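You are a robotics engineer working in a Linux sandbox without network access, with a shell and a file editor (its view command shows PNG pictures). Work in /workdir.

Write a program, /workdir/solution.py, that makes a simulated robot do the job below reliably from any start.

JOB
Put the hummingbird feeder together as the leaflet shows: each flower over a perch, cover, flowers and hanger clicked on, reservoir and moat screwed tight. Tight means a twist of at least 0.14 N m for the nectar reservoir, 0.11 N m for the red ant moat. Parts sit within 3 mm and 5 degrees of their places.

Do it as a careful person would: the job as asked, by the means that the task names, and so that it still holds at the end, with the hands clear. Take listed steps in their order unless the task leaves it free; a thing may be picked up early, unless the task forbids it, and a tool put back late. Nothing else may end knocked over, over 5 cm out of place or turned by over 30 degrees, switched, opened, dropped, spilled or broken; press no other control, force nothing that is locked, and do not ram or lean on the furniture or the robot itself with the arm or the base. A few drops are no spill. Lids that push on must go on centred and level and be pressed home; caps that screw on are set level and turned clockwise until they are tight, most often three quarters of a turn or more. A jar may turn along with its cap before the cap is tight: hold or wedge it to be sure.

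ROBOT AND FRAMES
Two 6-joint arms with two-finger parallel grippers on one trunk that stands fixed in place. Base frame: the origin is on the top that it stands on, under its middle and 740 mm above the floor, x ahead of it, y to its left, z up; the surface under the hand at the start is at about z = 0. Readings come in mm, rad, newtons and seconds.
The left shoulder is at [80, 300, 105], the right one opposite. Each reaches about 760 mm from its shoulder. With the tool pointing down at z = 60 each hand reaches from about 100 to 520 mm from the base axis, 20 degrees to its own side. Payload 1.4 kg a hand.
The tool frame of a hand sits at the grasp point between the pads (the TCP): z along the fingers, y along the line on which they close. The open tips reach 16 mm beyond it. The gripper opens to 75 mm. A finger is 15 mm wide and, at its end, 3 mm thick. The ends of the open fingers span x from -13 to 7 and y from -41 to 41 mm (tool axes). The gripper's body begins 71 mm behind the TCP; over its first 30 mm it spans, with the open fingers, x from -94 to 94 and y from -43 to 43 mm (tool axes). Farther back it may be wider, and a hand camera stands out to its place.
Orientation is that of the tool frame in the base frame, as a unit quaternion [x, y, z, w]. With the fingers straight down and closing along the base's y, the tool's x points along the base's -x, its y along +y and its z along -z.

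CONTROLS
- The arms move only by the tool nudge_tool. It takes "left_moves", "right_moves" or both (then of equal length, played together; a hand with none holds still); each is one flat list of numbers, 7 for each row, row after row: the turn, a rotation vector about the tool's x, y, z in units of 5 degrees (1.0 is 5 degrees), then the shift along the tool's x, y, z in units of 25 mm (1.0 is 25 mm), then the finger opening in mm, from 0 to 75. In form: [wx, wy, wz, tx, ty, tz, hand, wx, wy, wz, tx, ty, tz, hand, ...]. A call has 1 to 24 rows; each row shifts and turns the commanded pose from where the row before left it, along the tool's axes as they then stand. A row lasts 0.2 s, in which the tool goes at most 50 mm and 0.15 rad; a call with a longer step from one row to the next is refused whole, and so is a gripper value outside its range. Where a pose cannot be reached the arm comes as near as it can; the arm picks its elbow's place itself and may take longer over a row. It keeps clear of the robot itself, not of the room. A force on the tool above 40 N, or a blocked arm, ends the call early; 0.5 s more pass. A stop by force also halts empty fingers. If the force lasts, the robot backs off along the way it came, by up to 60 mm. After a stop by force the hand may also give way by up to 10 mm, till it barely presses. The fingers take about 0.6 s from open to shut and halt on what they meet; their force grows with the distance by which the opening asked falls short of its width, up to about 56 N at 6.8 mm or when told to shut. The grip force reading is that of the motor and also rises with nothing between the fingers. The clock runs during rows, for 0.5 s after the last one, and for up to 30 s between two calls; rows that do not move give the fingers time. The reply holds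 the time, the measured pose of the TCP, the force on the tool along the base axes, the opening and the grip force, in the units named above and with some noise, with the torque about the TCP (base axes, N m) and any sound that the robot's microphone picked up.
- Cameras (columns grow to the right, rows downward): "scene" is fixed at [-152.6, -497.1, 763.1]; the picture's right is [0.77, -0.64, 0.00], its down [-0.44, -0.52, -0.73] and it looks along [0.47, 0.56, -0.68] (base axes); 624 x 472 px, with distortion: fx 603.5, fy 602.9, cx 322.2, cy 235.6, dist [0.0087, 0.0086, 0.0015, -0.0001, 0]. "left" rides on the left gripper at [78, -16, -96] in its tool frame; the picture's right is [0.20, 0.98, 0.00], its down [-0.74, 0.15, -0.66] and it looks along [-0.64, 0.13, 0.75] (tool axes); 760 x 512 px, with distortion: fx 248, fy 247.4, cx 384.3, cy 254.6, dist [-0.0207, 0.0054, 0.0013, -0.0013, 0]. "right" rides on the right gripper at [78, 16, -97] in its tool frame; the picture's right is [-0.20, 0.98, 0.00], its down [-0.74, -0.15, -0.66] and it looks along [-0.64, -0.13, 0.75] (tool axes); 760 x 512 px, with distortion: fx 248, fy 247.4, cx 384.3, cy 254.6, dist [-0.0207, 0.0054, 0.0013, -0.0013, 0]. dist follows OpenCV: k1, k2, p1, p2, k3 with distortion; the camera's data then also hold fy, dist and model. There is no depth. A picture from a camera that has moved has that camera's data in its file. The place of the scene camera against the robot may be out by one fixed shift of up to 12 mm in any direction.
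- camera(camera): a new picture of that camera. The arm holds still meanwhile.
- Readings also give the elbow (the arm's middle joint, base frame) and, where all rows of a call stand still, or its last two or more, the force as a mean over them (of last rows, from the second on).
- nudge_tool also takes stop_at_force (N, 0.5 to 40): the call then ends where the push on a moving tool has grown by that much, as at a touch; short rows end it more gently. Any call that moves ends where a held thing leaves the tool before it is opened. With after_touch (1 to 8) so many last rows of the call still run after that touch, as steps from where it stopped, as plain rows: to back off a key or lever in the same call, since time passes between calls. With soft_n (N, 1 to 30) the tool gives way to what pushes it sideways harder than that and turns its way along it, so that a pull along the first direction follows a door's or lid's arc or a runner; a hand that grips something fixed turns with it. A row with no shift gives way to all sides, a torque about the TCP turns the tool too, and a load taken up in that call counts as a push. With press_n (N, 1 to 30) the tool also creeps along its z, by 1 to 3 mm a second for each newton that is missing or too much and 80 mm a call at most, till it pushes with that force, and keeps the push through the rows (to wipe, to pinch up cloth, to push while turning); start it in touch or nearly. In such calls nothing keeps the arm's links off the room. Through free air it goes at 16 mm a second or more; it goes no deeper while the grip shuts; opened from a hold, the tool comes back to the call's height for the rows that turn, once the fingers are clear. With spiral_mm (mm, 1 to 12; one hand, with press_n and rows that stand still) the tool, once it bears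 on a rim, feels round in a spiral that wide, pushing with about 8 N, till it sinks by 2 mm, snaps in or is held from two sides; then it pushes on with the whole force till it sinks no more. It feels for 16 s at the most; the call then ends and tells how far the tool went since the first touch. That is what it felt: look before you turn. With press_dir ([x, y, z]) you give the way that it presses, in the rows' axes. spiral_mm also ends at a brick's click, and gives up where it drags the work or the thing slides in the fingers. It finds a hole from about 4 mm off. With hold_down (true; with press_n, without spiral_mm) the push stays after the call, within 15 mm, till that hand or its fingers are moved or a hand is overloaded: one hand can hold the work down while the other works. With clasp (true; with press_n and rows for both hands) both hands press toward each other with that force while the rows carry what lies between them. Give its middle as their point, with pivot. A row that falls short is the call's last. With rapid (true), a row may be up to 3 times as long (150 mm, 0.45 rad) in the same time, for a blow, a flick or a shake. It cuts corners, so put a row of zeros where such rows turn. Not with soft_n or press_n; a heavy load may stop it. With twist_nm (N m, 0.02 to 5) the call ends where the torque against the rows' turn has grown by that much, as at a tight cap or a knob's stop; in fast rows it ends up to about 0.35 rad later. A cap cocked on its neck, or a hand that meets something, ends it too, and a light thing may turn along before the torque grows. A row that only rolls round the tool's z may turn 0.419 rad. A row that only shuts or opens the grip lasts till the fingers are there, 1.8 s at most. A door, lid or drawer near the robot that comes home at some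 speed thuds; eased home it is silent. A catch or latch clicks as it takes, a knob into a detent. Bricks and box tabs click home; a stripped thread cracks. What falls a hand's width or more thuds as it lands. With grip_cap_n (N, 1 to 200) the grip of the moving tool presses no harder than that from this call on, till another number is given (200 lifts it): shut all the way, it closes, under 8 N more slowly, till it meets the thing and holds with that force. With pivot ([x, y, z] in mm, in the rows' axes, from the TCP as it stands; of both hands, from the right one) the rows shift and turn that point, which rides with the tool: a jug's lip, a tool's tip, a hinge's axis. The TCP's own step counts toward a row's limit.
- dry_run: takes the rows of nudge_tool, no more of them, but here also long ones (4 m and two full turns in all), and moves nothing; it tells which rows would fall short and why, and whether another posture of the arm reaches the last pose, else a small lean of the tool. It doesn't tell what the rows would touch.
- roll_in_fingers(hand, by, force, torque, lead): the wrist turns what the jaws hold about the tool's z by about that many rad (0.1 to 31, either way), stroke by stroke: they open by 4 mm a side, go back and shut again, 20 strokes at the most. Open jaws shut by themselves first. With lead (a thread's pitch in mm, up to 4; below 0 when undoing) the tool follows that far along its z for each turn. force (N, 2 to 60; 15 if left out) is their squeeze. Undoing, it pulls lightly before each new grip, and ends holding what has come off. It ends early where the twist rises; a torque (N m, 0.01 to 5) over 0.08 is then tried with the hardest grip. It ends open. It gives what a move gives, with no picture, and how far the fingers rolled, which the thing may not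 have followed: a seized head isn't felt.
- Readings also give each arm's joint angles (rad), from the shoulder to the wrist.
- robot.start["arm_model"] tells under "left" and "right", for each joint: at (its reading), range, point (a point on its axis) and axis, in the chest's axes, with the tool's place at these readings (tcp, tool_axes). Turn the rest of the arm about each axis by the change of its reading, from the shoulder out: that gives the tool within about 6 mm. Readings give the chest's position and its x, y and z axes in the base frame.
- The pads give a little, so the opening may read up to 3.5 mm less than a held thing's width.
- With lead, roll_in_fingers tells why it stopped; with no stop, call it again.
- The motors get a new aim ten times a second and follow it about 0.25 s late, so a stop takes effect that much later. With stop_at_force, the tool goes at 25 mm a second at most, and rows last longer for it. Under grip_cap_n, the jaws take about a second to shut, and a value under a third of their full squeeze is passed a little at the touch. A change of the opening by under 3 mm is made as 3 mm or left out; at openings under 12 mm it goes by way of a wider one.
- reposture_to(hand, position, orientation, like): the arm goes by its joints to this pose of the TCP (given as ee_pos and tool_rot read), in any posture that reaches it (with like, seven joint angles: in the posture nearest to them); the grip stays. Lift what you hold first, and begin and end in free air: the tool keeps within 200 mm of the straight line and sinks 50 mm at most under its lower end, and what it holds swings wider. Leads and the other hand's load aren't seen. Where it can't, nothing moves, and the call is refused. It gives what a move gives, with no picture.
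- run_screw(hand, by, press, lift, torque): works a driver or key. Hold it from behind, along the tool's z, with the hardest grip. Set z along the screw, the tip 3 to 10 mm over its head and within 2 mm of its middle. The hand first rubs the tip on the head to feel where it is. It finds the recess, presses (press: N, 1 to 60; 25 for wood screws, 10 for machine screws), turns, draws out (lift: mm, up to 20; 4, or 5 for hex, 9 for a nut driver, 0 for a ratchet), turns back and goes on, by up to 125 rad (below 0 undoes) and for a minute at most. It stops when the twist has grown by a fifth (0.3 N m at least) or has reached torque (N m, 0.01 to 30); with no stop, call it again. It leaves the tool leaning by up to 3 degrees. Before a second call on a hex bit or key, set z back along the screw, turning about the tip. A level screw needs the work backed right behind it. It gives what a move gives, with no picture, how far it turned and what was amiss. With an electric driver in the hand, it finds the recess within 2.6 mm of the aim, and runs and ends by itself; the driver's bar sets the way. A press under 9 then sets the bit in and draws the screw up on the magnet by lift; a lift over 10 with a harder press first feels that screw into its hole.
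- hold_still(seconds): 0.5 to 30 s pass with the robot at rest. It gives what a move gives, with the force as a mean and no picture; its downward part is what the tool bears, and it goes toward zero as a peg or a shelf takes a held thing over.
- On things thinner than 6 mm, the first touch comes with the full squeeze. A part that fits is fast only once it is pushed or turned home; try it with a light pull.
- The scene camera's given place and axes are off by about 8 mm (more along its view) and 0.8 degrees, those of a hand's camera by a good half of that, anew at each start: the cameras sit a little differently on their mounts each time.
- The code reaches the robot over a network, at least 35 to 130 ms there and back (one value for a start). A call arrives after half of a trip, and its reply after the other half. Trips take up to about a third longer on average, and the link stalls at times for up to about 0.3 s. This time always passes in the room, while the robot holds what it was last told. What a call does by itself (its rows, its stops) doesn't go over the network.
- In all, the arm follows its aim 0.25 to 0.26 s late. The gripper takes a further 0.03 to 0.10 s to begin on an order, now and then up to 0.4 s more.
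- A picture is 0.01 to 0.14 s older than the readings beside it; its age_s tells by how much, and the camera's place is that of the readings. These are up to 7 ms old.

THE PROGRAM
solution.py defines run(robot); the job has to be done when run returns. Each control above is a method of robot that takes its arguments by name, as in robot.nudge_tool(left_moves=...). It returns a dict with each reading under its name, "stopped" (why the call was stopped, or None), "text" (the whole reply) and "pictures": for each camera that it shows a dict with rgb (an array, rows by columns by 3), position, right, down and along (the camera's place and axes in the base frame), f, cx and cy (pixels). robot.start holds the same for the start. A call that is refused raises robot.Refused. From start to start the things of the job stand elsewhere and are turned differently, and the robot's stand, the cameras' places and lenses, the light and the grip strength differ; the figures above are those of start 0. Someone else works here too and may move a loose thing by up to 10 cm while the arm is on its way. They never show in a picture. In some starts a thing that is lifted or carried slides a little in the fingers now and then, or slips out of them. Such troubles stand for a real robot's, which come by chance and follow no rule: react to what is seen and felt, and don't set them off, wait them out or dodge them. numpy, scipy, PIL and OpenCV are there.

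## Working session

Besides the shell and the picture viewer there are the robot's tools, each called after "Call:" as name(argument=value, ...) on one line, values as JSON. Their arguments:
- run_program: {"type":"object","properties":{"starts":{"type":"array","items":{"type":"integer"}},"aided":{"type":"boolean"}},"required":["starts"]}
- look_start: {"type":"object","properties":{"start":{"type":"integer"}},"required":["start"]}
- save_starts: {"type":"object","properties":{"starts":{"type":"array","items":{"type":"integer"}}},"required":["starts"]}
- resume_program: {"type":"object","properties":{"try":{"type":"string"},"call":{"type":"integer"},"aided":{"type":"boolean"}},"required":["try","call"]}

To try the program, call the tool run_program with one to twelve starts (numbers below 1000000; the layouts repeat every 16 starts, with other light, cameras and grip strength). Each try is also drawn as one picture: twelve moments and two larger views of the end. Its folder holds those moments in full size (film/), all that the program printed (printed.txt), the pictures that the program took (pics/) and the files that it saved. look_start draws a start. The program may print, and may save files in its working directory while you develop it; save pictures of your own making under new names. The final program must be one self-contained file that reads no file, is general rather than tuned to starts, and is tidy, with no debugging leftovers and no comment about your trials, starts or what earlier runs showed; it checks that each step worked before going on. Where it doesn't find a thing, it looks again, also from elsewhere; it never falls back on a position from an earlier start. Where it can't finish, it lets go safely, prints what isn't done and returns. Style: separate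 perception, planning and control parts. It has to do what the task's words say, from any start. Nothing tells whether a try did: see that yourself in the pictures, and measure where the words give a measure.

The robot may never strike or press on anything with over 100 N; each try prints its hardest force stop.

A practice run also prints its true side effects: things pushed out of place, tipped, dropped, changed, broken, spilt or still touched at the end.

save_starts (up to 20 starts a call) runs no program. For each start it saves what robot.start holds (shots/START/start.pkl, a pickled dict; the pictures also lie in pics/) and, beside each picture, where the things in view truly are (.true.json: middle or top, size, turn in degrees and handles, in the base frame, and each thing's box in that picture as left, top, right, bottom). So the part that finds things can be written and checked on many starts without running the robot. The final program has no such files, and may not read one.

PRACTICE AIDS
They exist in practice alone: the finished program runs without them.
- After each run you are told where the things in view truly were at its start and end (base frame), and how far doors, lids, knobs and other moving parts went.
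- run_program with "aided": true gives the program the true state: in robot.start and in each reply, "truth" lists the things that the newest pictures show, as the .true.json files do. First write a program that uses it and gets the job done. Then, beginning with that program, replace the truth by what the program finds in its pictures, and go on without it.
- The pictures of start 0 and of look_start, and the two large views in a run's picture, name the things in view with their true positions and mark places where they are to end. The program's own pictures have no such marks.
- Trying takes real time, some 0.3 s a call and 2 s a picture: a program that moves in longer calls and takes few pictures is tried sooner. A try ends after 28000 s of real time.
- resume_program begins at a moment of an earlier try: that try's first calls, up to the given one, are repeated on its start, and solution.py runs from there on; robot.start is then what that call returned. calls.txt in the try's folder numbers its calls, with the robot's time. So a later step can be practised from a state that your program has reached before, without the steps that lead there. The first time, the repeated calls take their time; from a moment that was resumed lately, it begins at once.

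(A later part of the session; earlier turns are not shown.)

```bash
cd /workdir; cat src/60_room.py src/70_control.py
```

```text
# ======================================================================================
# Planning: clearance, paths and viewpoints
# ======================================================================================

ROOMY = 40.0  # a gap this wide is as good as any
JOINT_REACH = np.array([400, 400, 330, 240, 190, 100])  # how far the hand moves for a radian of each joint
PARKED = backward(shift([205, 0, 185]) @ tool_down(0, 15 * DEG))


def other_side(side):
    return "right" if side == "left" else "left"


class Cluster:
    """Spheres that stand still, as an obstacle."""

    def __init__(self, spheres):
        self.centres, self.radii = spheres[:, :3], spheres[:, 3]
        self.low, self.high = (self.centres - spheres[:, 3:]).min(0), (self.centres + spheres[:, 3:]).max(0)

    def gaps(self, points, radii, limit):
        radii = np.broadcast_to(radii, points.shape[:-1])
        result = np.full(radii.shape, float(limit))
        near = norm(points - np.clip(points, self.low, self.high)) < radii + limit
        result[near] = (cdist(points[near], self.centres) - self.radii).min(1) - radii[near]
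        return result


@dataclass
class Clearance:
    """Gaps between an arm and its surroundings, one row for each posture."""
    things: np.ndarray
    robot: np.ndarray
    table: np.ndarray
    overhang: np.ndarray  # how far the arm stands out of the space that is known to have no walls

    @property
    def least(self):
        return np.c_[self.things, self.robot, self.table].min(1)


class Room:
    """What one arm can reach and what it has to keep clear of."""
    ROBOT_MARGIN, JOINT_MARGIN = 12, 1.5 * DEG

    def __init__(self, world, side, without=(), other_parked=False):
        self.side, self.arm, self.floor = side, world.arms[side], world.floor
        self.base, carried = self.arm.base.world, world.carried_by(self.arm)
        self.things = [body for body in world.bodies if body not in carried and body not in without]
        self.load = np.zeros((0, 4))
        for body in carried:
            if body not in without:
                points = body.kind.shape.samples(max(4, body.kind.shape.radius // 7))
                self.load = np.r_[self.load, np.c_[apply(inverse(self.arm.world) @ body.world, points),
                                                   np.ones(len(points))]]
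        other = world.arms[other_side(side)]
        self.clusters = [Cluster(POLE_SPHERES), Cluster(other.spheres(PARKED if other_parked else None, fingers=True))]
        errors = self.arm.errors(self.arm.angles)
        self.low, self.high = JOINT_LOW + errors.clip(min=0), JOINT_HIGH + errors.clip(max=0)

    def reach(self, tools):
        """Joint angles for tool poses, and by how much they stay within their ranges (below 0: not at all)."""
        q = backward(inverse(self.base) @ tools)
        return q, np.nan_to_num(np.minimum(q - self.low, self.high - q).min(-1) - self.JOINT_MARGIN, nan=-1)

    def clearance(self, q, opening):
        frames = self.base @ link_frames(q)
        links, link_radii = link_spheres(frames)
        hand = np.r_[hand_spheres(self.side, round(opening)), self.load]
        centres = np.concatenate([links[:, BASE_SPHERES:], apply(frames[:, 6], hand[:, :3])], 1)
        radii = np.r_[link_radii[BASE_SPHERES:], hand[:, 3]]
        bottoms = centres[..., Z] - radii
        things = np.full((len(q), len(self.things)), ROOMY)
        for column, body in enumerate(self.things):
            shape, middle = body.kind.shape, body.middle
            rows, spheres = np.nonzero(abs(centres[..., X] - middle[X]) < radii + shape.radius + ROOMY)
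            near = norm(centres[rows, spheres] - middle) < radii[spheres] + shape.radius + ROOMY
            rows, spheres = rows[near], spheres[near]
            gaps = shape.gaps(apply(inverse(body.world), centres[rows, spheres]), radii[spheres], ROOMY)
            np.minimum.at(things[:, column], rows, gaps)
        robot = [cluster.gaps(centres, radii, ROOMY + self.ROBOT_MARGIN).min(1) for cluster in self.clusters]
        outer = np.unique(np.r_[np.arange(0, len(hand), 7), np.flatnonzero(hand[:, 3] > 8)]) - len(hand)
        robot.append((norm(centres[:, outer, None] - links[:, None, :UPPER_SPHERES]) - radii[outer, None]
                      - link_radii[:UPPER_SPHERES]).min((1, 2)))
        robot = (np.min(robot, 0) - self.ROBOT_MARGIN).clip(max=ROOMY)
        bulky = radii > 8
        overhang = (self.floor.beyond(centres[:, bulky]) + radii[bulky]).max(1).clip(0)
        return Clearance(things, robot, bottoms.min(1), overhang)


def densified(start, end, step):
    return np.linspace(start, end, int(norm((end - start) * JOINT_REACH) / step) + 2)


def waypoints(room, start, goal, random):
    """Postures that a path may pass: above and behind both ends, and at random between them."""
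    ends = room.base @ forward(np.array([start, goal]))
    escapes = [shift(distance * direction / norm(direction)) @ tool for tool in ends for distance in (30, 65, 110)
               for direction in (UP, 0.2 * UP - tool[:3, Z], 1.2 * UP - tool[:3, Z])]
    count = 70
    blends = start + random.uniform(-0.1, 1.1, (count, 1)) * (goal - start)
    lifted = shift(random.normal(0, 35, (count, 3)) + random.uniform(30, 170, (count, 1)) * UP) @ forward(blends)
    drawn_in = (spin(blends[:, 0]) @ shift(random.uniform([160, 0, 110], [360, 0, 320], (count, 3)))
                @ tool_down(0, random.uniform(0, 1, count)))
    q = backward(np.concatenate([inverse(room.base) @ escapes, lifted, drawn_in]))
    q[-count:, 4:] = blends[:, 4:] * random.uniform(0, 1, (count, 2))
    return np.clip(q[np.isfinite(q).all(1)], room.low + room.JOINT_MARGIN, room.high - room.JOINT_MARGIN)


def find_path(room, goal, opening, random):
    """A path of joint angles to the goal and the gap all along it, or None. Loads are carried low."""
    def judge(q):
        clearance = room.clearance(q, opening)
        crowding = 0.5 * (ROOMY / clearance.least.clip(1, ROOMY) - 1) ** 2
        height = ramp(clearance.table, 55, 250) * (len(room.load) > 0)
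        return clearance.least, 1 + crowding + (clearance.overhang / 15) ** 2 + 2 * height
    nodes = np.r_[[room.arm.angles, goal], waypoints(room, room.arm.angles, goal, random)]
    gaps, rates = judge(nodes)
    if gaps[1] < -1:
        return None
    narrowest = min(5, gaps[:2].min() - 2)
    usable = (gaps > max(narrowest, 5)) | (np.arange(len(nodes)) < 2)
    nodes, rates = nodes[usable], np.r_[1, 1, rates[usable][2:]]
    costs = 25 + cdist(nodes * JOINT_REACH, nodes * JOINT_REACH) * np.minimum(rates, rates[:, None])
    checked, best, least = {}, None, np.inf
    for _ in range(120):
        totals, previous = dijkstra(costs, indices=0, return_predecessors=True)
        if totals[1] >= 0.85 * least:
            break
        legs, node = [], 1
        while node:
            legs.insert(0, (previous[node], node))
            node = previous[node]
        for a, b in legs:
            if (a, b) not in checked:
                q = densified(nodes[a], nodes[b], 7)
                gaps, rates = judge(q)
                checked[a, b], checked[b, a] = (q, gaps), (q[::-1], gaps[::-1])
                length = norm((nodes[b] - nodes[a]) * JOINT_REACH)
                costs[a, b] = costs[b, a] = 25 + length * rates.mean() if gaps.min() >= narrowest else np.inf
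        total = sum(costs[leg] for leg in legs)
        if total < least:
            best, least = legs, total
    if best is None:
        return None
    return tuple(np.concatenate([checked[leg][part][k > 0:] for k, leg in enumerate(best)]) for part in (0, 1))


def way_out(room, tool, opening, distance):
    """The pose to which the open hand best draws back from a tool pose in a straight line."""
    shares, options = np.linspace(0, 1, 9), []
    for up, back, flat in ((1, 0, 0), (1, 0.6, 0), (0.5, 1, 0), (0, 1, 0), (-0.25, 1, 0), (0, 1, 1)):
        direction = up * UP - back * tool[:3, Z] * [1, 1, 1 - flat] + 1e-6
        tools = shift(np.outer(shares, distance * direction / norm(direction))) @ tool
        q, spare = room.reach(tools)
        count = max(1, int(np.cumprod(spare > -room.JOINT_MARGIN / 2).sum()))
        clearance = room.clearance(np.nan_to_num(q[:count]), opening)
        gaps = clearance.least
        options.append((3 * min(gaps.min() - gaps[0], 0) + min(gaps[-1], 20) + count + 2 * up
                        - clearance.overhang[-1] / 4, tools[count - 1]))
    return max(options, key=lambda option: option[0])[1]


def viewpoints(world, side, points, weights, distances, subjects=(), shunned=()):
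    """Postures from which the hand's camera sees the weighted points well, best first.

    The subjects are the things that the points belong to; shunned are camera places that didn't help.
    """
    room, mount, random, count = Room(world, side), world.cameras[side].pose, world.random, 2500
    weights = weights / weights.sum()
    aims = points[random.choice(len(points), count, p=weights)]
    outward = np.arctan2(*(aims - room.base[:3, 3])[:, 1::-1].T)
    turns = tool_down(outward + random.uniform(-1.8, 1.8, count), random.uniform(-0.5, 1.4, count))
    rays = random.uniform([-0.7, -0.75, 1], [0.7, -0.3, 1], (count, 3))
    offsets = rays / norm(rays)[:, None] * random.uniform(*distances, (count, 1))
    tools = shift(aims - (turns @ mount @ shift(offsets))[:, :3, 3]) @ turns
    q, spare = room.reach(tools)
    usable = np.flatnonzero((spare > 0.05) & (tools[:, Z, 3] > 70))[:600]
    q, cameras = q[usable], tools[usable] @ mount
    clearance, local = room.clearance(q, room.arm.width), apply(inverse(cameras), points)
    slopes = local[..., :2] / local[..., 2:].clip(1)
    framed = (abs(slopes[..., X]) < 1.25) & (abs(slopes[..., Y] + 0.52) < 0.4)
    steep = ramp((cameras[:, None, Z, 3] - points[:, Z] / 2) / norm(local), 0, 0.5)
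    worth = weights * framed * steep * (distances[0] / norm(local)).clip(max=1) ** 0.7
    costs = (clearance.overhang / 60 + 0.02 * norm(q - room.arm.angles) + 1 - ramp(clearance.least, 20, ROOMY)
             + sum(0.4 * ramp(-norm(cameras[:, :3, 3] - eye), -110, 0) for eye in shunned))
    values = np.where(clearance.least > 20, worth.sum(1) - costs, -np.inf)
    best = [index for index in np.argsort(-values)[:24] if np.isfinite(values[index])]
    other = world.arms[other_side(side)]
    spheres = np.r_[POLE_SPHERES, other.spheres()]
    solids = [(body.kind.shape, body.world) for body in world.bodies if body not in subjects]
    solids.append((hand_shapes(other.side, round(max(other.width, 1), 1))[0], other.world))
    for index in best:
        to_camera = inverse(cameras[index])
        depths = np.minimum(first_hits(slopes[index], [(shape, to_camera @ pose) for shape, pose in solids])[0],
                            sphere_depths(slopes[index], apply(to_camera, spheres[:, :3]), spheres[:, 3]))
        values[index] = worth[index] @ (depths > local[index, :, Z] - 3) - costs[index]
    return [(values[index], q[index]) for index in sorted(best, key=lambda index: -values[index])[:3]]
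# ======================================================================================
# Control
# ======================================================================================

ROW_TIME, MOST_ROWS = 0.2, 24
ROW_UNITS = np.array([5 * DEG] * 3 + [25] * 3)
FRICTION = np.array([0.07, 0.1, 0.13, 0.37, 0.38, 0.35]) * DEG   # how far each joint stops short of its aim
DEADBAND = np.array([0.015, 0.015, 0.02, 0.08, 0.08, 0.08]) * DEG
STIFFNESS = np.array([350, 350, 350, 11, 11, 11])                # of the motors, in N m a radian


class Setback(Exception):
    """Something didn't go as planned. The job goes on from what the cameras then show."""


def timed(path, speeds):
    """Runs of joint angles, one for each row of a call, that go along a path no faster than the speeds."""
    tools = forward(path)
    shifts, turns = np.diff(tools[:, :3, 3], axis=0), np.diff(tools[:, :3, :3], axis=0).reshape(-1, 9)
    lengths = np.maximum(norm(shifts), 265 * norm(turns)) + 1e-6
    stations, legs = np.r_[0, np.cumsum(lengths)], np.diff(path, axis=0) * JOINT_REACH + 1e-9
    limits = np.r_[15, speeds[1:-1] * np.cos(angle_between(legs[:-1], legs[1:])).clip(0.3), 15]
    speeds = np.sqrt(limits ** 2 + 2 * 300 * abs(stations[:, None] - stations)).min(1)
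    times = np.r_[0, np.cumsum(2 * lengths / (speeds[:-1] + speeds[1:]))]
    count = int(times[-1] / ROW_TIME) + 1
    if count > MOST_ROWS - 3:
        half = np.clip(np.searchsorted(times, times[-1] / 2), 1, len(path) - 2)
        return timed(path[:half + 1], limits[:half + 1]) + timed(path[half:], limits[half:])
    rows = np.array([np.interp(np.linspace(0, times[-1], count + 1), times, angles) for angles in path.T]).T
    rows[1:-1, 3:] += 0.75 * np.gradient(rows, axis=0)[1:-1, 3:]  # the wrist lags behind the other joints
    return [rows[1:]]


class Rig:
    """The robot, with the world's models kept in step with its replies."""

    def __init__(self, robot):
        self.robot, self.world, self.reply, self.heard = robot, World(robot.start), robot.start, ""
        self.arms = {side: Arm(self, side) for side in SIDES}

    def nudge(self, side, rows, **options):
        try:
            self.reply = self.robot.nudge_tool(**{side + "_moves": np.ravel(rows).tolist()}, **options)
        except self.robot.Refused as reason:
            raise Setback(f"a move was refused: {reason}") from None
        self.heard += self.reply.get("heard") or ""
        for name, model in self.world.arms.items():
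            model.move_to(read_joints(name, self.reply))
            model.width = self.reply[name + "_grip_width"]
        return self.reply["stopped"]

    def look(self, camera):
        self.world.observe(Picture(camera, self.robot.camera(camera=camera)["pictures"][camera]))


class Arm:
    """Drives one arm. Its poses and joint angles are true ones; the arm's model turns them into motor angles."""

    def __init__(self, rig, side):
        self.rig, self.world, self.side, self.model = rig, rig.world, side, rig.world.arms[side]
        self.aim = self.model.motors  # the motor angles that it was last told
        self.opening = 75
        self.force = 0                # with which it bears down

    @property
    def tool(self):
        return self.model.world

    @property
    def held(self):
        return next((body for body in self.world.bodies if body.parent is self.model), None)

    def solve(self, tools):
        q = backward(inverse(self.model.base.world) @ tools)
        if not ((q > JOINT_LOW - 4 * DEG) & (q < JOINT_HIGH + 4 * DEG)).all():
            raise Setback(f"the {self.side} arm can't reach that far")
        return q

    # Rows

    def play(self, aims, **options):
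        """Leads the commanded pose through these motor angles, and lets the arm come to rest."""
        aims = np.clip(aims, JOINT_LOW + 0.002, JOINT_HIGH - 0.002)
        tools, twists = forward(np.r_[[self.aim], aims]), []
        for start, end in zip(tools, tools[1:]):
            twist = to_twist(inverse(start) @ end)
            count = int(max(norm(twist[:3]) / 0.147, norm(twist[3:]) / 48)) + 1
            poses = [between(start, end, share) for share in np.linspace(0, 1, count + 1)]
            twists += [to_twist(inverse(a) @ b) for a, b in zip(poses, poses[1:])]
        rows = np.c_[np.r_[twists, np.zeros((2, 6))] / ROW_UNITS, np.full(len(twists) + 2, self.opening)]
        for first in range(0, len(rows), MOST_ROWS):
            stopped = self.rig.nudge(self.side, rows[first:first + MOST_ROWS], **options)
            if stopped:
                self.aim, self.force = self.model.motors, 0
                self.check_hold()
                raise Setback(stopped)
        self.aim = aims[-1]
        self.check_hold()

    def check_hold(self):
        body = self.held
        if body and self.model.width < GRIPS[body.kind].width - 6:
            self.world.forget(body)
            raise Setback(f"the {body.kind.name} slipped out of the fingers")

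    def despite_friction(self, path):
        """The aims that bring the joints through these angles."""
        aims, aim, reached = [], self.aim, self.model.motors
        for angles in path:
            motors = self.model.motors_for(angles)
            moving = abs(motors - reached) > DEADBAND
            aim = np.where(moving, motors + FRICTION * np.sign(motors - reached), aim)
            reached = np.where(moving, motors, reached)
            aims.append(aim)
        return np.array(aims)

    def rebase(self):
        """In free air, the aim can only be as far from the readings as friction lets it be."""
        self.aim = self.model.motors + np.clip(self.aim - self.model.motors, -FRICTION, FRICTION)

    # Moves in free air

    def follow(self, path, speeds):
        for run in timed(path, np.broadcast_to(speeds, len(path))):
            self.play(self.despite_friction(run))
            short = norm((self.model.angles - run[-1]) * JOINT_REACH)
            self.rebase()
            if short > 20:
                raise Setback(f"the {self.side} arm fell {short:.0f} mm short")

    def travel(self, goal):
        """Goes to joint angles by a path that keeps clear of everything. Tells whether there is one."""
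        opening = self.model.width if self.held else self.opening
        found = find_path(Room(self.world, self.side), goal, opening, self.world.random)
        if found:
            self.follow(found[0], np.clip(6 * found[1], 25, 220))
        return bool(found)

    def travel_to(self, tool):
        if not self.travel(self.solve(tool)):
            raise Setback(f"the {self.side} arm has no clear path")

    def glide(self, tool, speed=45):
        """Goes to a pose in a straight line."""
        start = self.tool
        twist = to_twist(inverse(start) @ tool)
        shares = np.linspace(0, 1, int(max(100 * norm(twist[:3]), norm(twist[3:])) / 3) + 3)
        self.follow(self.solve(np.array([between(start, tool, share) for share in shares])), speed)

    def swing(self, tool, angle, centre):
        """Comes to a pose through an angle round the vertical through a point."""
        self.follow(self.solve(turned(tool, np.linspace(-angle, 0, int(abs(angle) / (3 * DEG)) + 3), centre)), 200)

    def settle(self, tool, tolerance, point=(0, 0, 0)):
        """Brings a point of the tool frame to its place. The last bit is left to the three stiff joints."""
        for _ in range(5):
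            angles, goal = self.model.angles, self.solve(tool)
            near = abs(goal - angles)[3:] < 0.35 * DEG
            if near.all() and norm(apply(tool, point) - apply(self.tool, point)) < tolerance:
                return
            goal[3:][near] = angles[3:][near]
            frames = self.model.base.world @ link_frames(goal)
            reached, twists = apply(frames[6], point), joint_twists(frames)[:, :3]
            lever = twists[3:] + np.cross(twists[:3].T, reached).T
            goal[:3] += lever.T @ np.linalg.solve(lever @ lever.T + 100 * np.eye(3), apply(tool, point) - reached)
            self.play(self.despite_friction([goal]))
            self.rebase()

    def withdraw(self, distance=45):
        self.glide(way_out(Room(self.world, self.side), self.tool, self.opening, distance))

    # The fingers

    def close(self, grip):
        """Shuts the fingers. Tells whether they have the part between them."""
        self.opening = 0
        self.play([self.aim], grip_cap_n=grip.force)
        return -5 < self.model.width - grip.width < 4

    def open(self, opening):
        self.opening, self.force = opening, 0
        self.play([self.aim])
        self.rebase()

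    # Moves in touch

    def ease(self, tool):
        """Lets the arm come to a near pose, or as near as what it touches allows."""
        goal, self.force = self.despite_friction([self.solve(tool)])[0], 0
        self.play(np.linspace(self.aim, goal, 4)[1:])

    def lower(self, tool):
        """Goes down to a pose and a little beyond, until it bears. Returns how high above the pose that is."""
        height = self.tool[Z, 3] - tool[Z, 3]
        for asked in np.linspace(height, -2.5, max(int((height + 2.5) / 3.5), 0) + 2)[1:]:
            self.ease(raised(tool, asked))
            height = self.tool[Z, 3] - tool[Z, 3]
            if height > asked + 2.2:
                break
        return height

    def torques(self, angles, point):
        """The joint torques for each newton with which a point of the tool frame is pushed down."""
        frames = self.model.base.world @ link_frames(angles)
        return joint_torques(frames, apply(frames[6], point), -UP)

    def loaded_tool(self, point):
        """Where the tool is, given that the joints bend under the push."""
        angles = self.model.angles
        return self.model.base.world @ forward(angles - self.model.compliance * self.torques(angles, point) * self.force)

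    def bear(self, force, attitude, point, turn=0.0, lead=0.0):
        """Pushes straight down at a point of the tool frame, with the tool turned like a given pose.

        With a turn, the tool also goes round the vertical through the point and follows a thread down.
        """
        contact = apply(self.loaded_tool(point), point)
        start = shift(contact - apply(attitude, point)) @ attitude
        angles = np.linspace(0, turn, int(abs(turn) / (4.5 * DEG)) + 2)[1:]
        aims = [self.model.motors_for(q) + (self.model.compliance + 1 / STIFFNESS) * self.torques(q, point) * force
                for q in self.solve(raised(turned(start, angles, contact), angles * lead / (2 * np.pi)))]
        self.play(aims if turn else np.linspace(self.aim, aims[0], 5)[[1, 2, 3, 4, 4]])
        self.force = force

    @property
    def twist(self):
        """The torque about the vertical on the tool."""
        return abs(self.rig.reply[self.side + "_wrist_torque"][Z])
```

```bash
cd /workdir; cat src/65_grasps.py
```

```text
# ======================================================================================
# Planning: grasps, regrasps and the work spot
# ======================================================================================

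BEARINGS = np.arange(24) * 15 * DEG
FEEDER_RADIUS = 122


@dataclass(frozen=True)
class Grip:
    """A way to hold a part: by a round stretch of it, from any bearing and at various pitches."""
    kind: Kind
    height: float    # where on the part's axis the pads close
    depth: float     # the same point along the tool's z
    width: float
    opening: float
    force: float
    pitches: tuple   # degrees between the tool and the part's axis
    makeshifts: tuple = ()  # for a part that lies awkwardly: pitch, roll, and that point along the tool's x and z

    @cached_property
    def grasps(self):
        """Tool poses in the part's frame, by bearing and pitch."""
        pitch, roll, x, z = np.array([(pitch, 0, 0, self.depth) for pitch in self.pitches] + [*self.makeshifts]).T
        return (shift(self.height * UP) @ tool_down(BEARINGS[:, None], pitch * DEG) @ spin(roll * DEG)
                @ shift(-np.c_[x, 0 * x, z]))

    @lru_cache(maxsize=None)
    def penalties(self, side):
        """The cost of each grasp; infinite if the hand would touch the part elsewhere."""
        costs = np.tile([0.0] * len(self.pitches) + [1.0] * len(self.makeshifts), (len(BEARINGS), 1))
        for opening in (self.opening, self.width + 7):
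            hand = hand_spheres(side, round(opening))
            points = apply(self.grasps.reshape(-1, 4, 4), hand[:, :3])
            costs[self.kind.shape.gaps(points, hand[:, 3], 3).min(1).reshape(costs.shape) < 1.2] = np.inf
        return costs


FROM_ABOVE = (-30, -20, -10, 0, 10, 20, 28, 36, 43, 49)
GRIPS = {grip.kind: grip for grip in (
    Grip(BASIN, 15.5, 8, 10, 32, 45, FROM_ABOVE),
    Grip(BAFFLE, 14, 8, 20.6, 40, 35, FROM_ABOVE),
    Grip(COVER, 23, 8, 37.6, 58, 45, FROM_ABOVE),
    Grip(PERCH, 13, 8, 15.6, 32, 30, FROM_ABOVE),
    Grip(FLOWER, 18, 8, 26.7, 42, 40, FROM_ABOVE, ((53, 0, 3, 12), (58, 25, 1, 12), (58, -25, 1, 12))),
    Grip(RESERVOIR, 92, 1, 58, 75, 25, (50, 58, 66, 74, 82, 90, 105, 120, 135),
         tuple((-pitch, 0, 0, 1) for pitch in (60, 75, 90, 105, 120))),
    Grip(MOAT, 13, 7, 49, 68, 25, FROM_ABOVE, ((50, 0, 6, 13), (54, 0, 8, 13))),
    Grip(HANGER, 12.5, 10, 16.8, 34, 25, (60, 68, 76, 84, 92, 104, 116, 128, 140),
         tuple((-pitch, 0, -6, 11) for pitch in (56, 68, 80, 92, 104))))}
# The grips for screwing or pressing a part that stands on the feeder.
TOP_GRIPS = {grip.kind: grip for grip in (
    GRIPS[BAFFLE], GRIPS[COVER], GRIPS[PERCH], GRIPS[FLOWER],
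    Grip(RESERVOIR, 108, 2, 58, 75, 22, (5, 10, 15, 20, 25, 30)),
    Grip(MOAT, 14, 6, 49, 75, 22, (20, 24, 28, 32, 36, 42)),
    Grip(HANGER, 14.5, 8, 16.8, 38, 35, (20, 24, 28, 32, 36, 42)))}


def equivalents(pose, period):
    """The pose with all the turns about its own z that look the same."""
    return pose[..., None, :, :] @ spin(BEARINGS[::max(1, round(period / BEARINGS[1]))])


def nearest_equivalent(pose, like, period):
    turn = heading(inverse(pose) @ like)
    return pose @ spin(np.round(turn / period) * period if period else turn)


def is_loose(body):
    """Whether it is a part that lies about and may be put elsewhere."""
    return body.kind in PARTS and body.kind is not BASIN and not body.parent


class Bench:
    """Rates tool poses for one arm; lower is better, and infinite is impossible."""
    BLOCKED = 7

    def __init__(self, world, side, body, opening, fixed=()):
        self.room = Room(world, side, without=[body, *world.carried_by(body)], other_parked=True)
        self.opening = opening
        self.loose = np.array([is_loose(thing) and thing not in fixed for thing in self.room.things], bool)

    def costs(self, tools, lift, allowed=True, collisions=True):
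        """Cost of having the open hand at each pose and `lift` above it."""
        hand = hand_spheres(self.room.side, round(self.opening))
        result = np.full(tools.shape[:-2], np.inf)
        usable = allowed & (tools[..., Z, Z] < 0.1)
        usable[usable] = (tools[usable][:, Z] @ np.c_[hand[:, :3], np.ones(len(hand))].T
                          > 1.3 * hand[:, 3] + 1).all(1)
        q, spare = self.room.reach(np.stack([tools[usable], raised(tools[usable], lift)]))
        reached = spare.min(0) > 0
        usable[usable], q, spare = reached, q[:, reached], spare.min(0)[reached]
        tilts = np.arccos(-tools[usable][:, Z, Z].clip(-1, 1))
        costs = 0.8 * ramp(-spare, -0.3, 0) ** 2 + 0.6 * tilts ** 2 + 2 * tools[usable][:, Z, Y] ** 2
        costs += 0.5 * ramp(-q[0, :, 2], -0.9, -0.4)
        if collisions and len(costs):
            low, high = (self.room.clearance(angles, self.opening) for angles in q)
            gaps, robot = np.minimum(low.things, high.things), np.minimum(low.robot, high.robot)
            costs += np.where(gaps > 2, 1.2 * ramp(-gaps, -14, -2) ** 2, np.where(self.loose, self.BLOCKED, np.inf)).sum(1)
            costs += np.where(robot > 2, ramp(-robot, -25, -2) ** 2, np.inf) + high.overhang / 20
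        result[usable] = costs
        return result

    def blockers(self, tool, lift):
        q = self.room.reach(np.stack([tool, raised(tool, lift)]))[0]
        gaps = self.room.clearance(q, self.opening).things.min(0)
        return [thing for thing, gap in zip(self.room.things, gaps) if gap <= 2]


def is_clear(world, side, body, tool, opening):
    """Whether the hand can be at a tool pose without touching anything but the part."""
    room = Room(world, side, without=[body, *world.carried_by(body)], other_parked=True)
    q, spare = room.reach(tool[None])
    return spare[0] > -room.JOINT_MARGIN and room.clearance(q, opening).things.min(initial=ROOMY) > 0.3


def crowding(world, body, pose, margin):
    """The things on the table that would be too near to a part at that pose."""
    points = apply(pose, body.kind.shape.samples(5))
    return [thing for thing in world.bodies if thing is not body and not thing.parent and thing is not world.feeder
            and thing.kind.shape.gaps(apply(inverse(thing.world), points), 0, margin).min() < margin]


def free_table(world, body, keep_clear):
    """A function that tells how far places on the table are from all that a part has to keep clear of."""
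    cell, origin = 5, np.array([-100, -700])
    places = lattice(np.arange(170), np.arange(281)) * cell + origin
    free = world.floor.beyond(places) < 15
    bases = [(arm.base.world[:3, 3], 105) for arm in world.arms.values()]
    for centre, radius in [(np.zeros(3), 70), *bases, *keep_clear]:
        free &= norm(places - centre[:2]) > radius - 15
    free = np.pad(free.reshape(170, 281)[1:-1, 1:-1], 1)

    def cells(points):
        return tuple(np.moveaxis(np.round((points[..., :2] - origin) / cell).astype(int).clip(0, [169, 280]), -1, 0))
    for thing in world.bodies:
        if thing is not body and not isinstance(thing.parent, ArmModel):
            free[cells(apply(thing.world, thing.kind.shape.samples(4)))] = False
    distances = cell * cv2.distanceTransform(np.uint8(free), cv2.DIST_L2, 5)
    return lambda points: distances[cells(points)]


def free_poses(world, body, keep_clear, count):
    """Poses in which a part can be laid down, at up to so many spots that lie well apart."""
    kind, spots = body.kind, lattice(np.arange(90, 540, 20), np.arange(-560, 561, 20))
    rests = np.array([spin(yaw) @ rest for rest in kind.rests
                      for yaw in np.arange(0, max(kind.period_at(rest), 1e-3), 30 * DEG)])
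    outlines = apply(rests, kind.shape.samples(kind.shape.radius // 4))[..., :2]
    gaps = free_table(world, body, keep_clear)(spots[:, None, None] + outlines).min(2).clip(max=ROOMY)
    reaches = np.array([norm(spots - arm.base.world[:2, 3]) for arm in world.arms.values()])
    values = (np.where(gaps > 16, gaps / ROOMY, 0).mean(1) - ramp(reaches.min(0), 330, 520)
              - ramp(-reaches.min(0), -200, -120) - 0.5 * ramp(reaches.max(0), 450, 600))
    values[gaps.max(1) <= 16], poses = -np.inf, []
    while len(poses) < count and np.isfinite(values.max()):
        best = values.argmax()
        poses.append(shift(spots[best]) @ rests[gaps[best] > 16])
        values[norm(spots - spots[best]) < 55] = -np.inf
    return np.concatenate(poses + [rests[:0]])


@dataclass
class Goals:
    """Where a part is to go."""
    poses: np.ndarray
    costs: np.ndarray = 0.0
    lift: float = 30               # the height from which it is lowered there
    steepness: float = np.pi       # the most that the tool may lean there
    keep_clear: tuple = ()         # circles (centre, radius) in which it is not put down on the way


@dataclass
class Move:
    """A tool pose at which to take a part or to let it go."""
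    side: str
    tool: np.ndarray
    lift: float
    cost: float
    blockers: list
    goal: int = None


class Router:
    """Finds the hands, grasps and stopovers on the table by which a part gets to one of its goals."""
    STOPOVER = 1.6

    def __init__(self, world, body, goals, fixed=()):
        self.world, self.body, self.goals, self.grip = world, body, goals, GRIPS[body.kind]
        self.benches = {side: Bench(world, side, body, self.grip.opening, fixed) for side in SIDES}
        self.crowds = [crowding(world, body, pose, 8) for pose in goals.poses]
        self.goal_costs = goals.costs + np.array([
            sum(Bench.BLOCKED if is_loose(thing) and thing not in fixed else np.inf for thing in crowd)
            for crowd in self.crowds])
        self.checked = set()

    def grasp_costs(self, poses, lift, steepness=np.pi, collisions=True):
        """Costs by pose, hand, bearing and pitch."""
        tools, costs = poses[:, None, None] @ self.grip.grasps, []
        for side, bench in self.benches.items():
            allowed = (self.grip.penalties(side) < np.inf) & (tools[..., Z, Z] <= -np.cos(steepness))
            costs.append(bench.costs(tools, lift, allowed, collisions) + self.grip.penalties(side))
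        return np.stack(costs, 1)

    def pooled(self, costs):
        """Gives each grasp the least cost of those that hold the part in a way that looks the same."""
        step = max(1, round(self.body.kind.period / BEARINGS[1]))
        turns = costs.reshape(*costs.shape[:-2], len(BEARINGS) // step, step, costs.shape[-1])
        return np.repeat(turns.min(-3, keepdims=True), turns.shape[-3], -3).reshape(costs.shape)

    @cached_property
    def finishing(self):
        """Costs by goal, hand, bearing and pitch of setting the part in its place."""
        costs = self.grasp_costs(self.goals.poses, self.goals.lift, self.goals.steepness)
        return self.pooled(costs) + self.goal_costs[:, None, None, None]

    @cached_property
    def stopovers(self):
        return free_poses(self.world, self.body, self.goals.keep_clear, 14)

    @cached_property
    def handling(self):
        """Costs of the grasps at the stopovers. Collisions are looked into only where it matters."""
        return self.pooled(self.grasp_costs(self.stopovers, 35, collisions=False))

    def onward(self):
        """For each stopover, the cost of getting on from there."""
        holding = self.finishing.min(0)
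        for _ in range(3):
            resting = (self.handling + holding).min((1, 2, 3)) + self.STOPOVER
            holding = np.minimum(holding, (self.handling + resting[:, None, None, None]).min(0))
        return resting

    def best_stopover(self, arrival, limit):
        """The stopover with the least cost of arriving (a function) and getting on, if that is under a limit."""
        while limit > self.STOPOVER + 0.6 and len(self.stopovers):
            totals = arrival() + self.onward()
            best = totals.argmin()
            if totals[best] >= limit:
                break
            if best in self.checked:
                return best, totals[best]
            self.checked.add(best)
            self.handling[best] = self.pooled(self.grasp_costs(self.stopovers[best][None], 35))[0]
        return None, limit

    def pick(self, shunned=()):
        """The grasp with which to take the part where it lies, or None. Shunned tool poses didn't work."""
        pose, sides = self.body.world, list(SIDES)
        tools = pose @ self.grip.grasps
        tips = apply(pose, self.grip.height * UP)[Z] + self.grip.depth - 16
        lift = np.clip(apply(pose, self.body.kind.shape.vertices)[:, Z].max() + 18 - tips, 32, 60)
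        taking = self.grasp_costs(pose[None], lift)[0]
        for side, tool in shunned:
            taking[sides.index(side)] += 1.5 * (norm((tools - tool)[..., :3, :3].reshape(*tools.shape[:2], 9)) < 0.6) \
                * (norm(tools[..., :3, 3] - tool[:3, 3]) < 30)
        direct = taking + self.finishing
        stopover, cost = self.best_stopover(lambda: (taking + self.handling).min((1, 2, 3)), direct.min())
        if not np.isfinite(cost):
            return None
        totals = direct if stopover is None else (taking + self.handling[stopover])[None]
        goal, hand, bearing, pitch = np.unravel_index(totals.argmin(), totals.shape)
        bench, tool = self.benches[sides[hand]], tools[bearing, pitch]
        blockers = bench.blockers(tool, lift)
        if stopover is None:
            blockers += self.finish(sides[hand], inverse(pose) @ tool).blockers
        return Move(sides[hand], tool, lift, cost, blockers)

    def finish(self, side, grasp):
        """The best way to set the part on a goal with the grasp that it has."""
        bench, tools = self.benches[side], equivalents(self.goals.poses, self.body.kind.period) @ grasp
        costs = bench.costs(tools, self.goals.lift, tools[..., Z, Z] <= -np.cos(self.goals.steepness + 4 * DEG))
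        costs += self.goal_costs[:, None]
        best = np.unravel_index(costs.argmin(), costs.shape)
        blockers = bench.blockers(tools[best], self.goals.lift) + self.crowds[best[0]] if costs[best] < np.inf else []
        return Move(side, tools[best], self.goals.lift, costs[best], blockers, best[0])

    def place(self):
        """Where to bring the part that is in a hand: to a goal, or else to a stopover. None if nowhere."""
        side, grasp = self.body.parent.side, inverse(self.body.pose)
        direct = self.finish(side, grasp)
        if not direct.blockers and direct.cost < self.STOPOVER + 2:
            return direct
        tools = equivalents(self.stopovers, self.body.kind.period) @ grasp
        costs = self.benches[side].costs(tools, 35)
        costs[costs > Bench.BLOCKED] = np.inf
        stopover, cost = self.best_stopover(lambda: costs.min(1), np.inf if direct.blockers else direct.cost)
        if stopover is None and (direct.blockers or cost == np.inf):
            stopover = costs.min(1).argmin() if np.isfinite(costs).any() else None
            return None if stopover is None else Move(side, tools[stopover, costs[stopover].argmin()], 35, cost, [])
        return direct if stopover is None else Move(side, tools[stopover, costs[stopover].argmin()], 35, cost, [])


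def top_grasp_costs(world, kind, poses, body=None):
    """Tool poses for screwing or pressing a part at poses on the feeder, and their costs, for each hand."""
    grip, result = TOP_GRIPS[kind], {}
    for side in SIDES:
        tools = poses[..., None, None, :, :] @ grip.grasps
        bench = Bench(world, side, body or world.of_kind(kind)[0], grip.opening, fixed=world.bodies)
        result[side] = tools, bench.costs(tools, 6, (grip.penalties(side) == 0) & (tools[..., Z, Z] < -np.cos(43 * DEG)))
    return result


def press_costs(world, kind, poses):
    """For each pose, the cost of the best grasp for pressing a part home there."""
    return np.min([costs.min((-2, -1)) for _, costs in top_grasp_costs(world, kind, poses).values()], 0)


def plan_press(world, body):
    """The hand and the tool pose with which to press a part home, or None."""
    options = [(costs.min(), side, tools[np.unravel_index(costs.argmin(), costs.shape)])
               for side, (tools, costs) in top_grasp_costs(world, body.kind, body.world, body).items()]
    cost, side, tool = min(options, key=lambda option: option[0])
    return Move(side, tool, 6, cost, []) if np.isfinite(cost) else None


def plan_stroke(world, body):
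    """The hand and the tool pose from which a part can be turned farthest clockwise (or None), and how far."""
    best, most = (None, 0), -np.inf
    for side, (tools, costs) in top_grasp_costs(world, body.kind, body.world, body).items():
        for first, pitch in np.argwhere(costs < 3):
            run = costs[(first - np.arange(10)) % len(BEARINGS), pitch]
            count = int(np.cumprod(run < 3).sum())
            value = count - 1 - 3 * run[:count].mean()
            if count > 2 and value > most:
                best, most = (Move(side, tools[first, pitch], 6, 0, []), (count - 1) * BEARINGS[1]), value
    return best


def choose_site(world, basin):
    """A pose for the basin where both arms work well and few things have to be put aside."""
    places = lattice(np.arange(225, 380, 5), np.arange(-130, 131, 5), [12])
    costs = ((places[:, X] - 285) / 45) ** 2 + (places[:, Y] / 65) ** 2
    for body in world.bodies:
        if body.root is not basin:
            gaps = body.kind.shape.gaps(apply(inverse(body.world), places), 0, 200)
            if body.kind in PARTS:
                costs += 0.7 * ramp(-gaps, -110, -100) + 0.4 * ramp(-gaps, -145, -110)
            else:
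                costs += (ramp(-gaps, -FEEDER_RADIUS - (60 if body.kind is LEAFLET else 35), -FEEDER_RADIUS) * 4) ** 2
    return shift(places[costs.argmin(), :2]) @ spin(QUARTER / 2)
```

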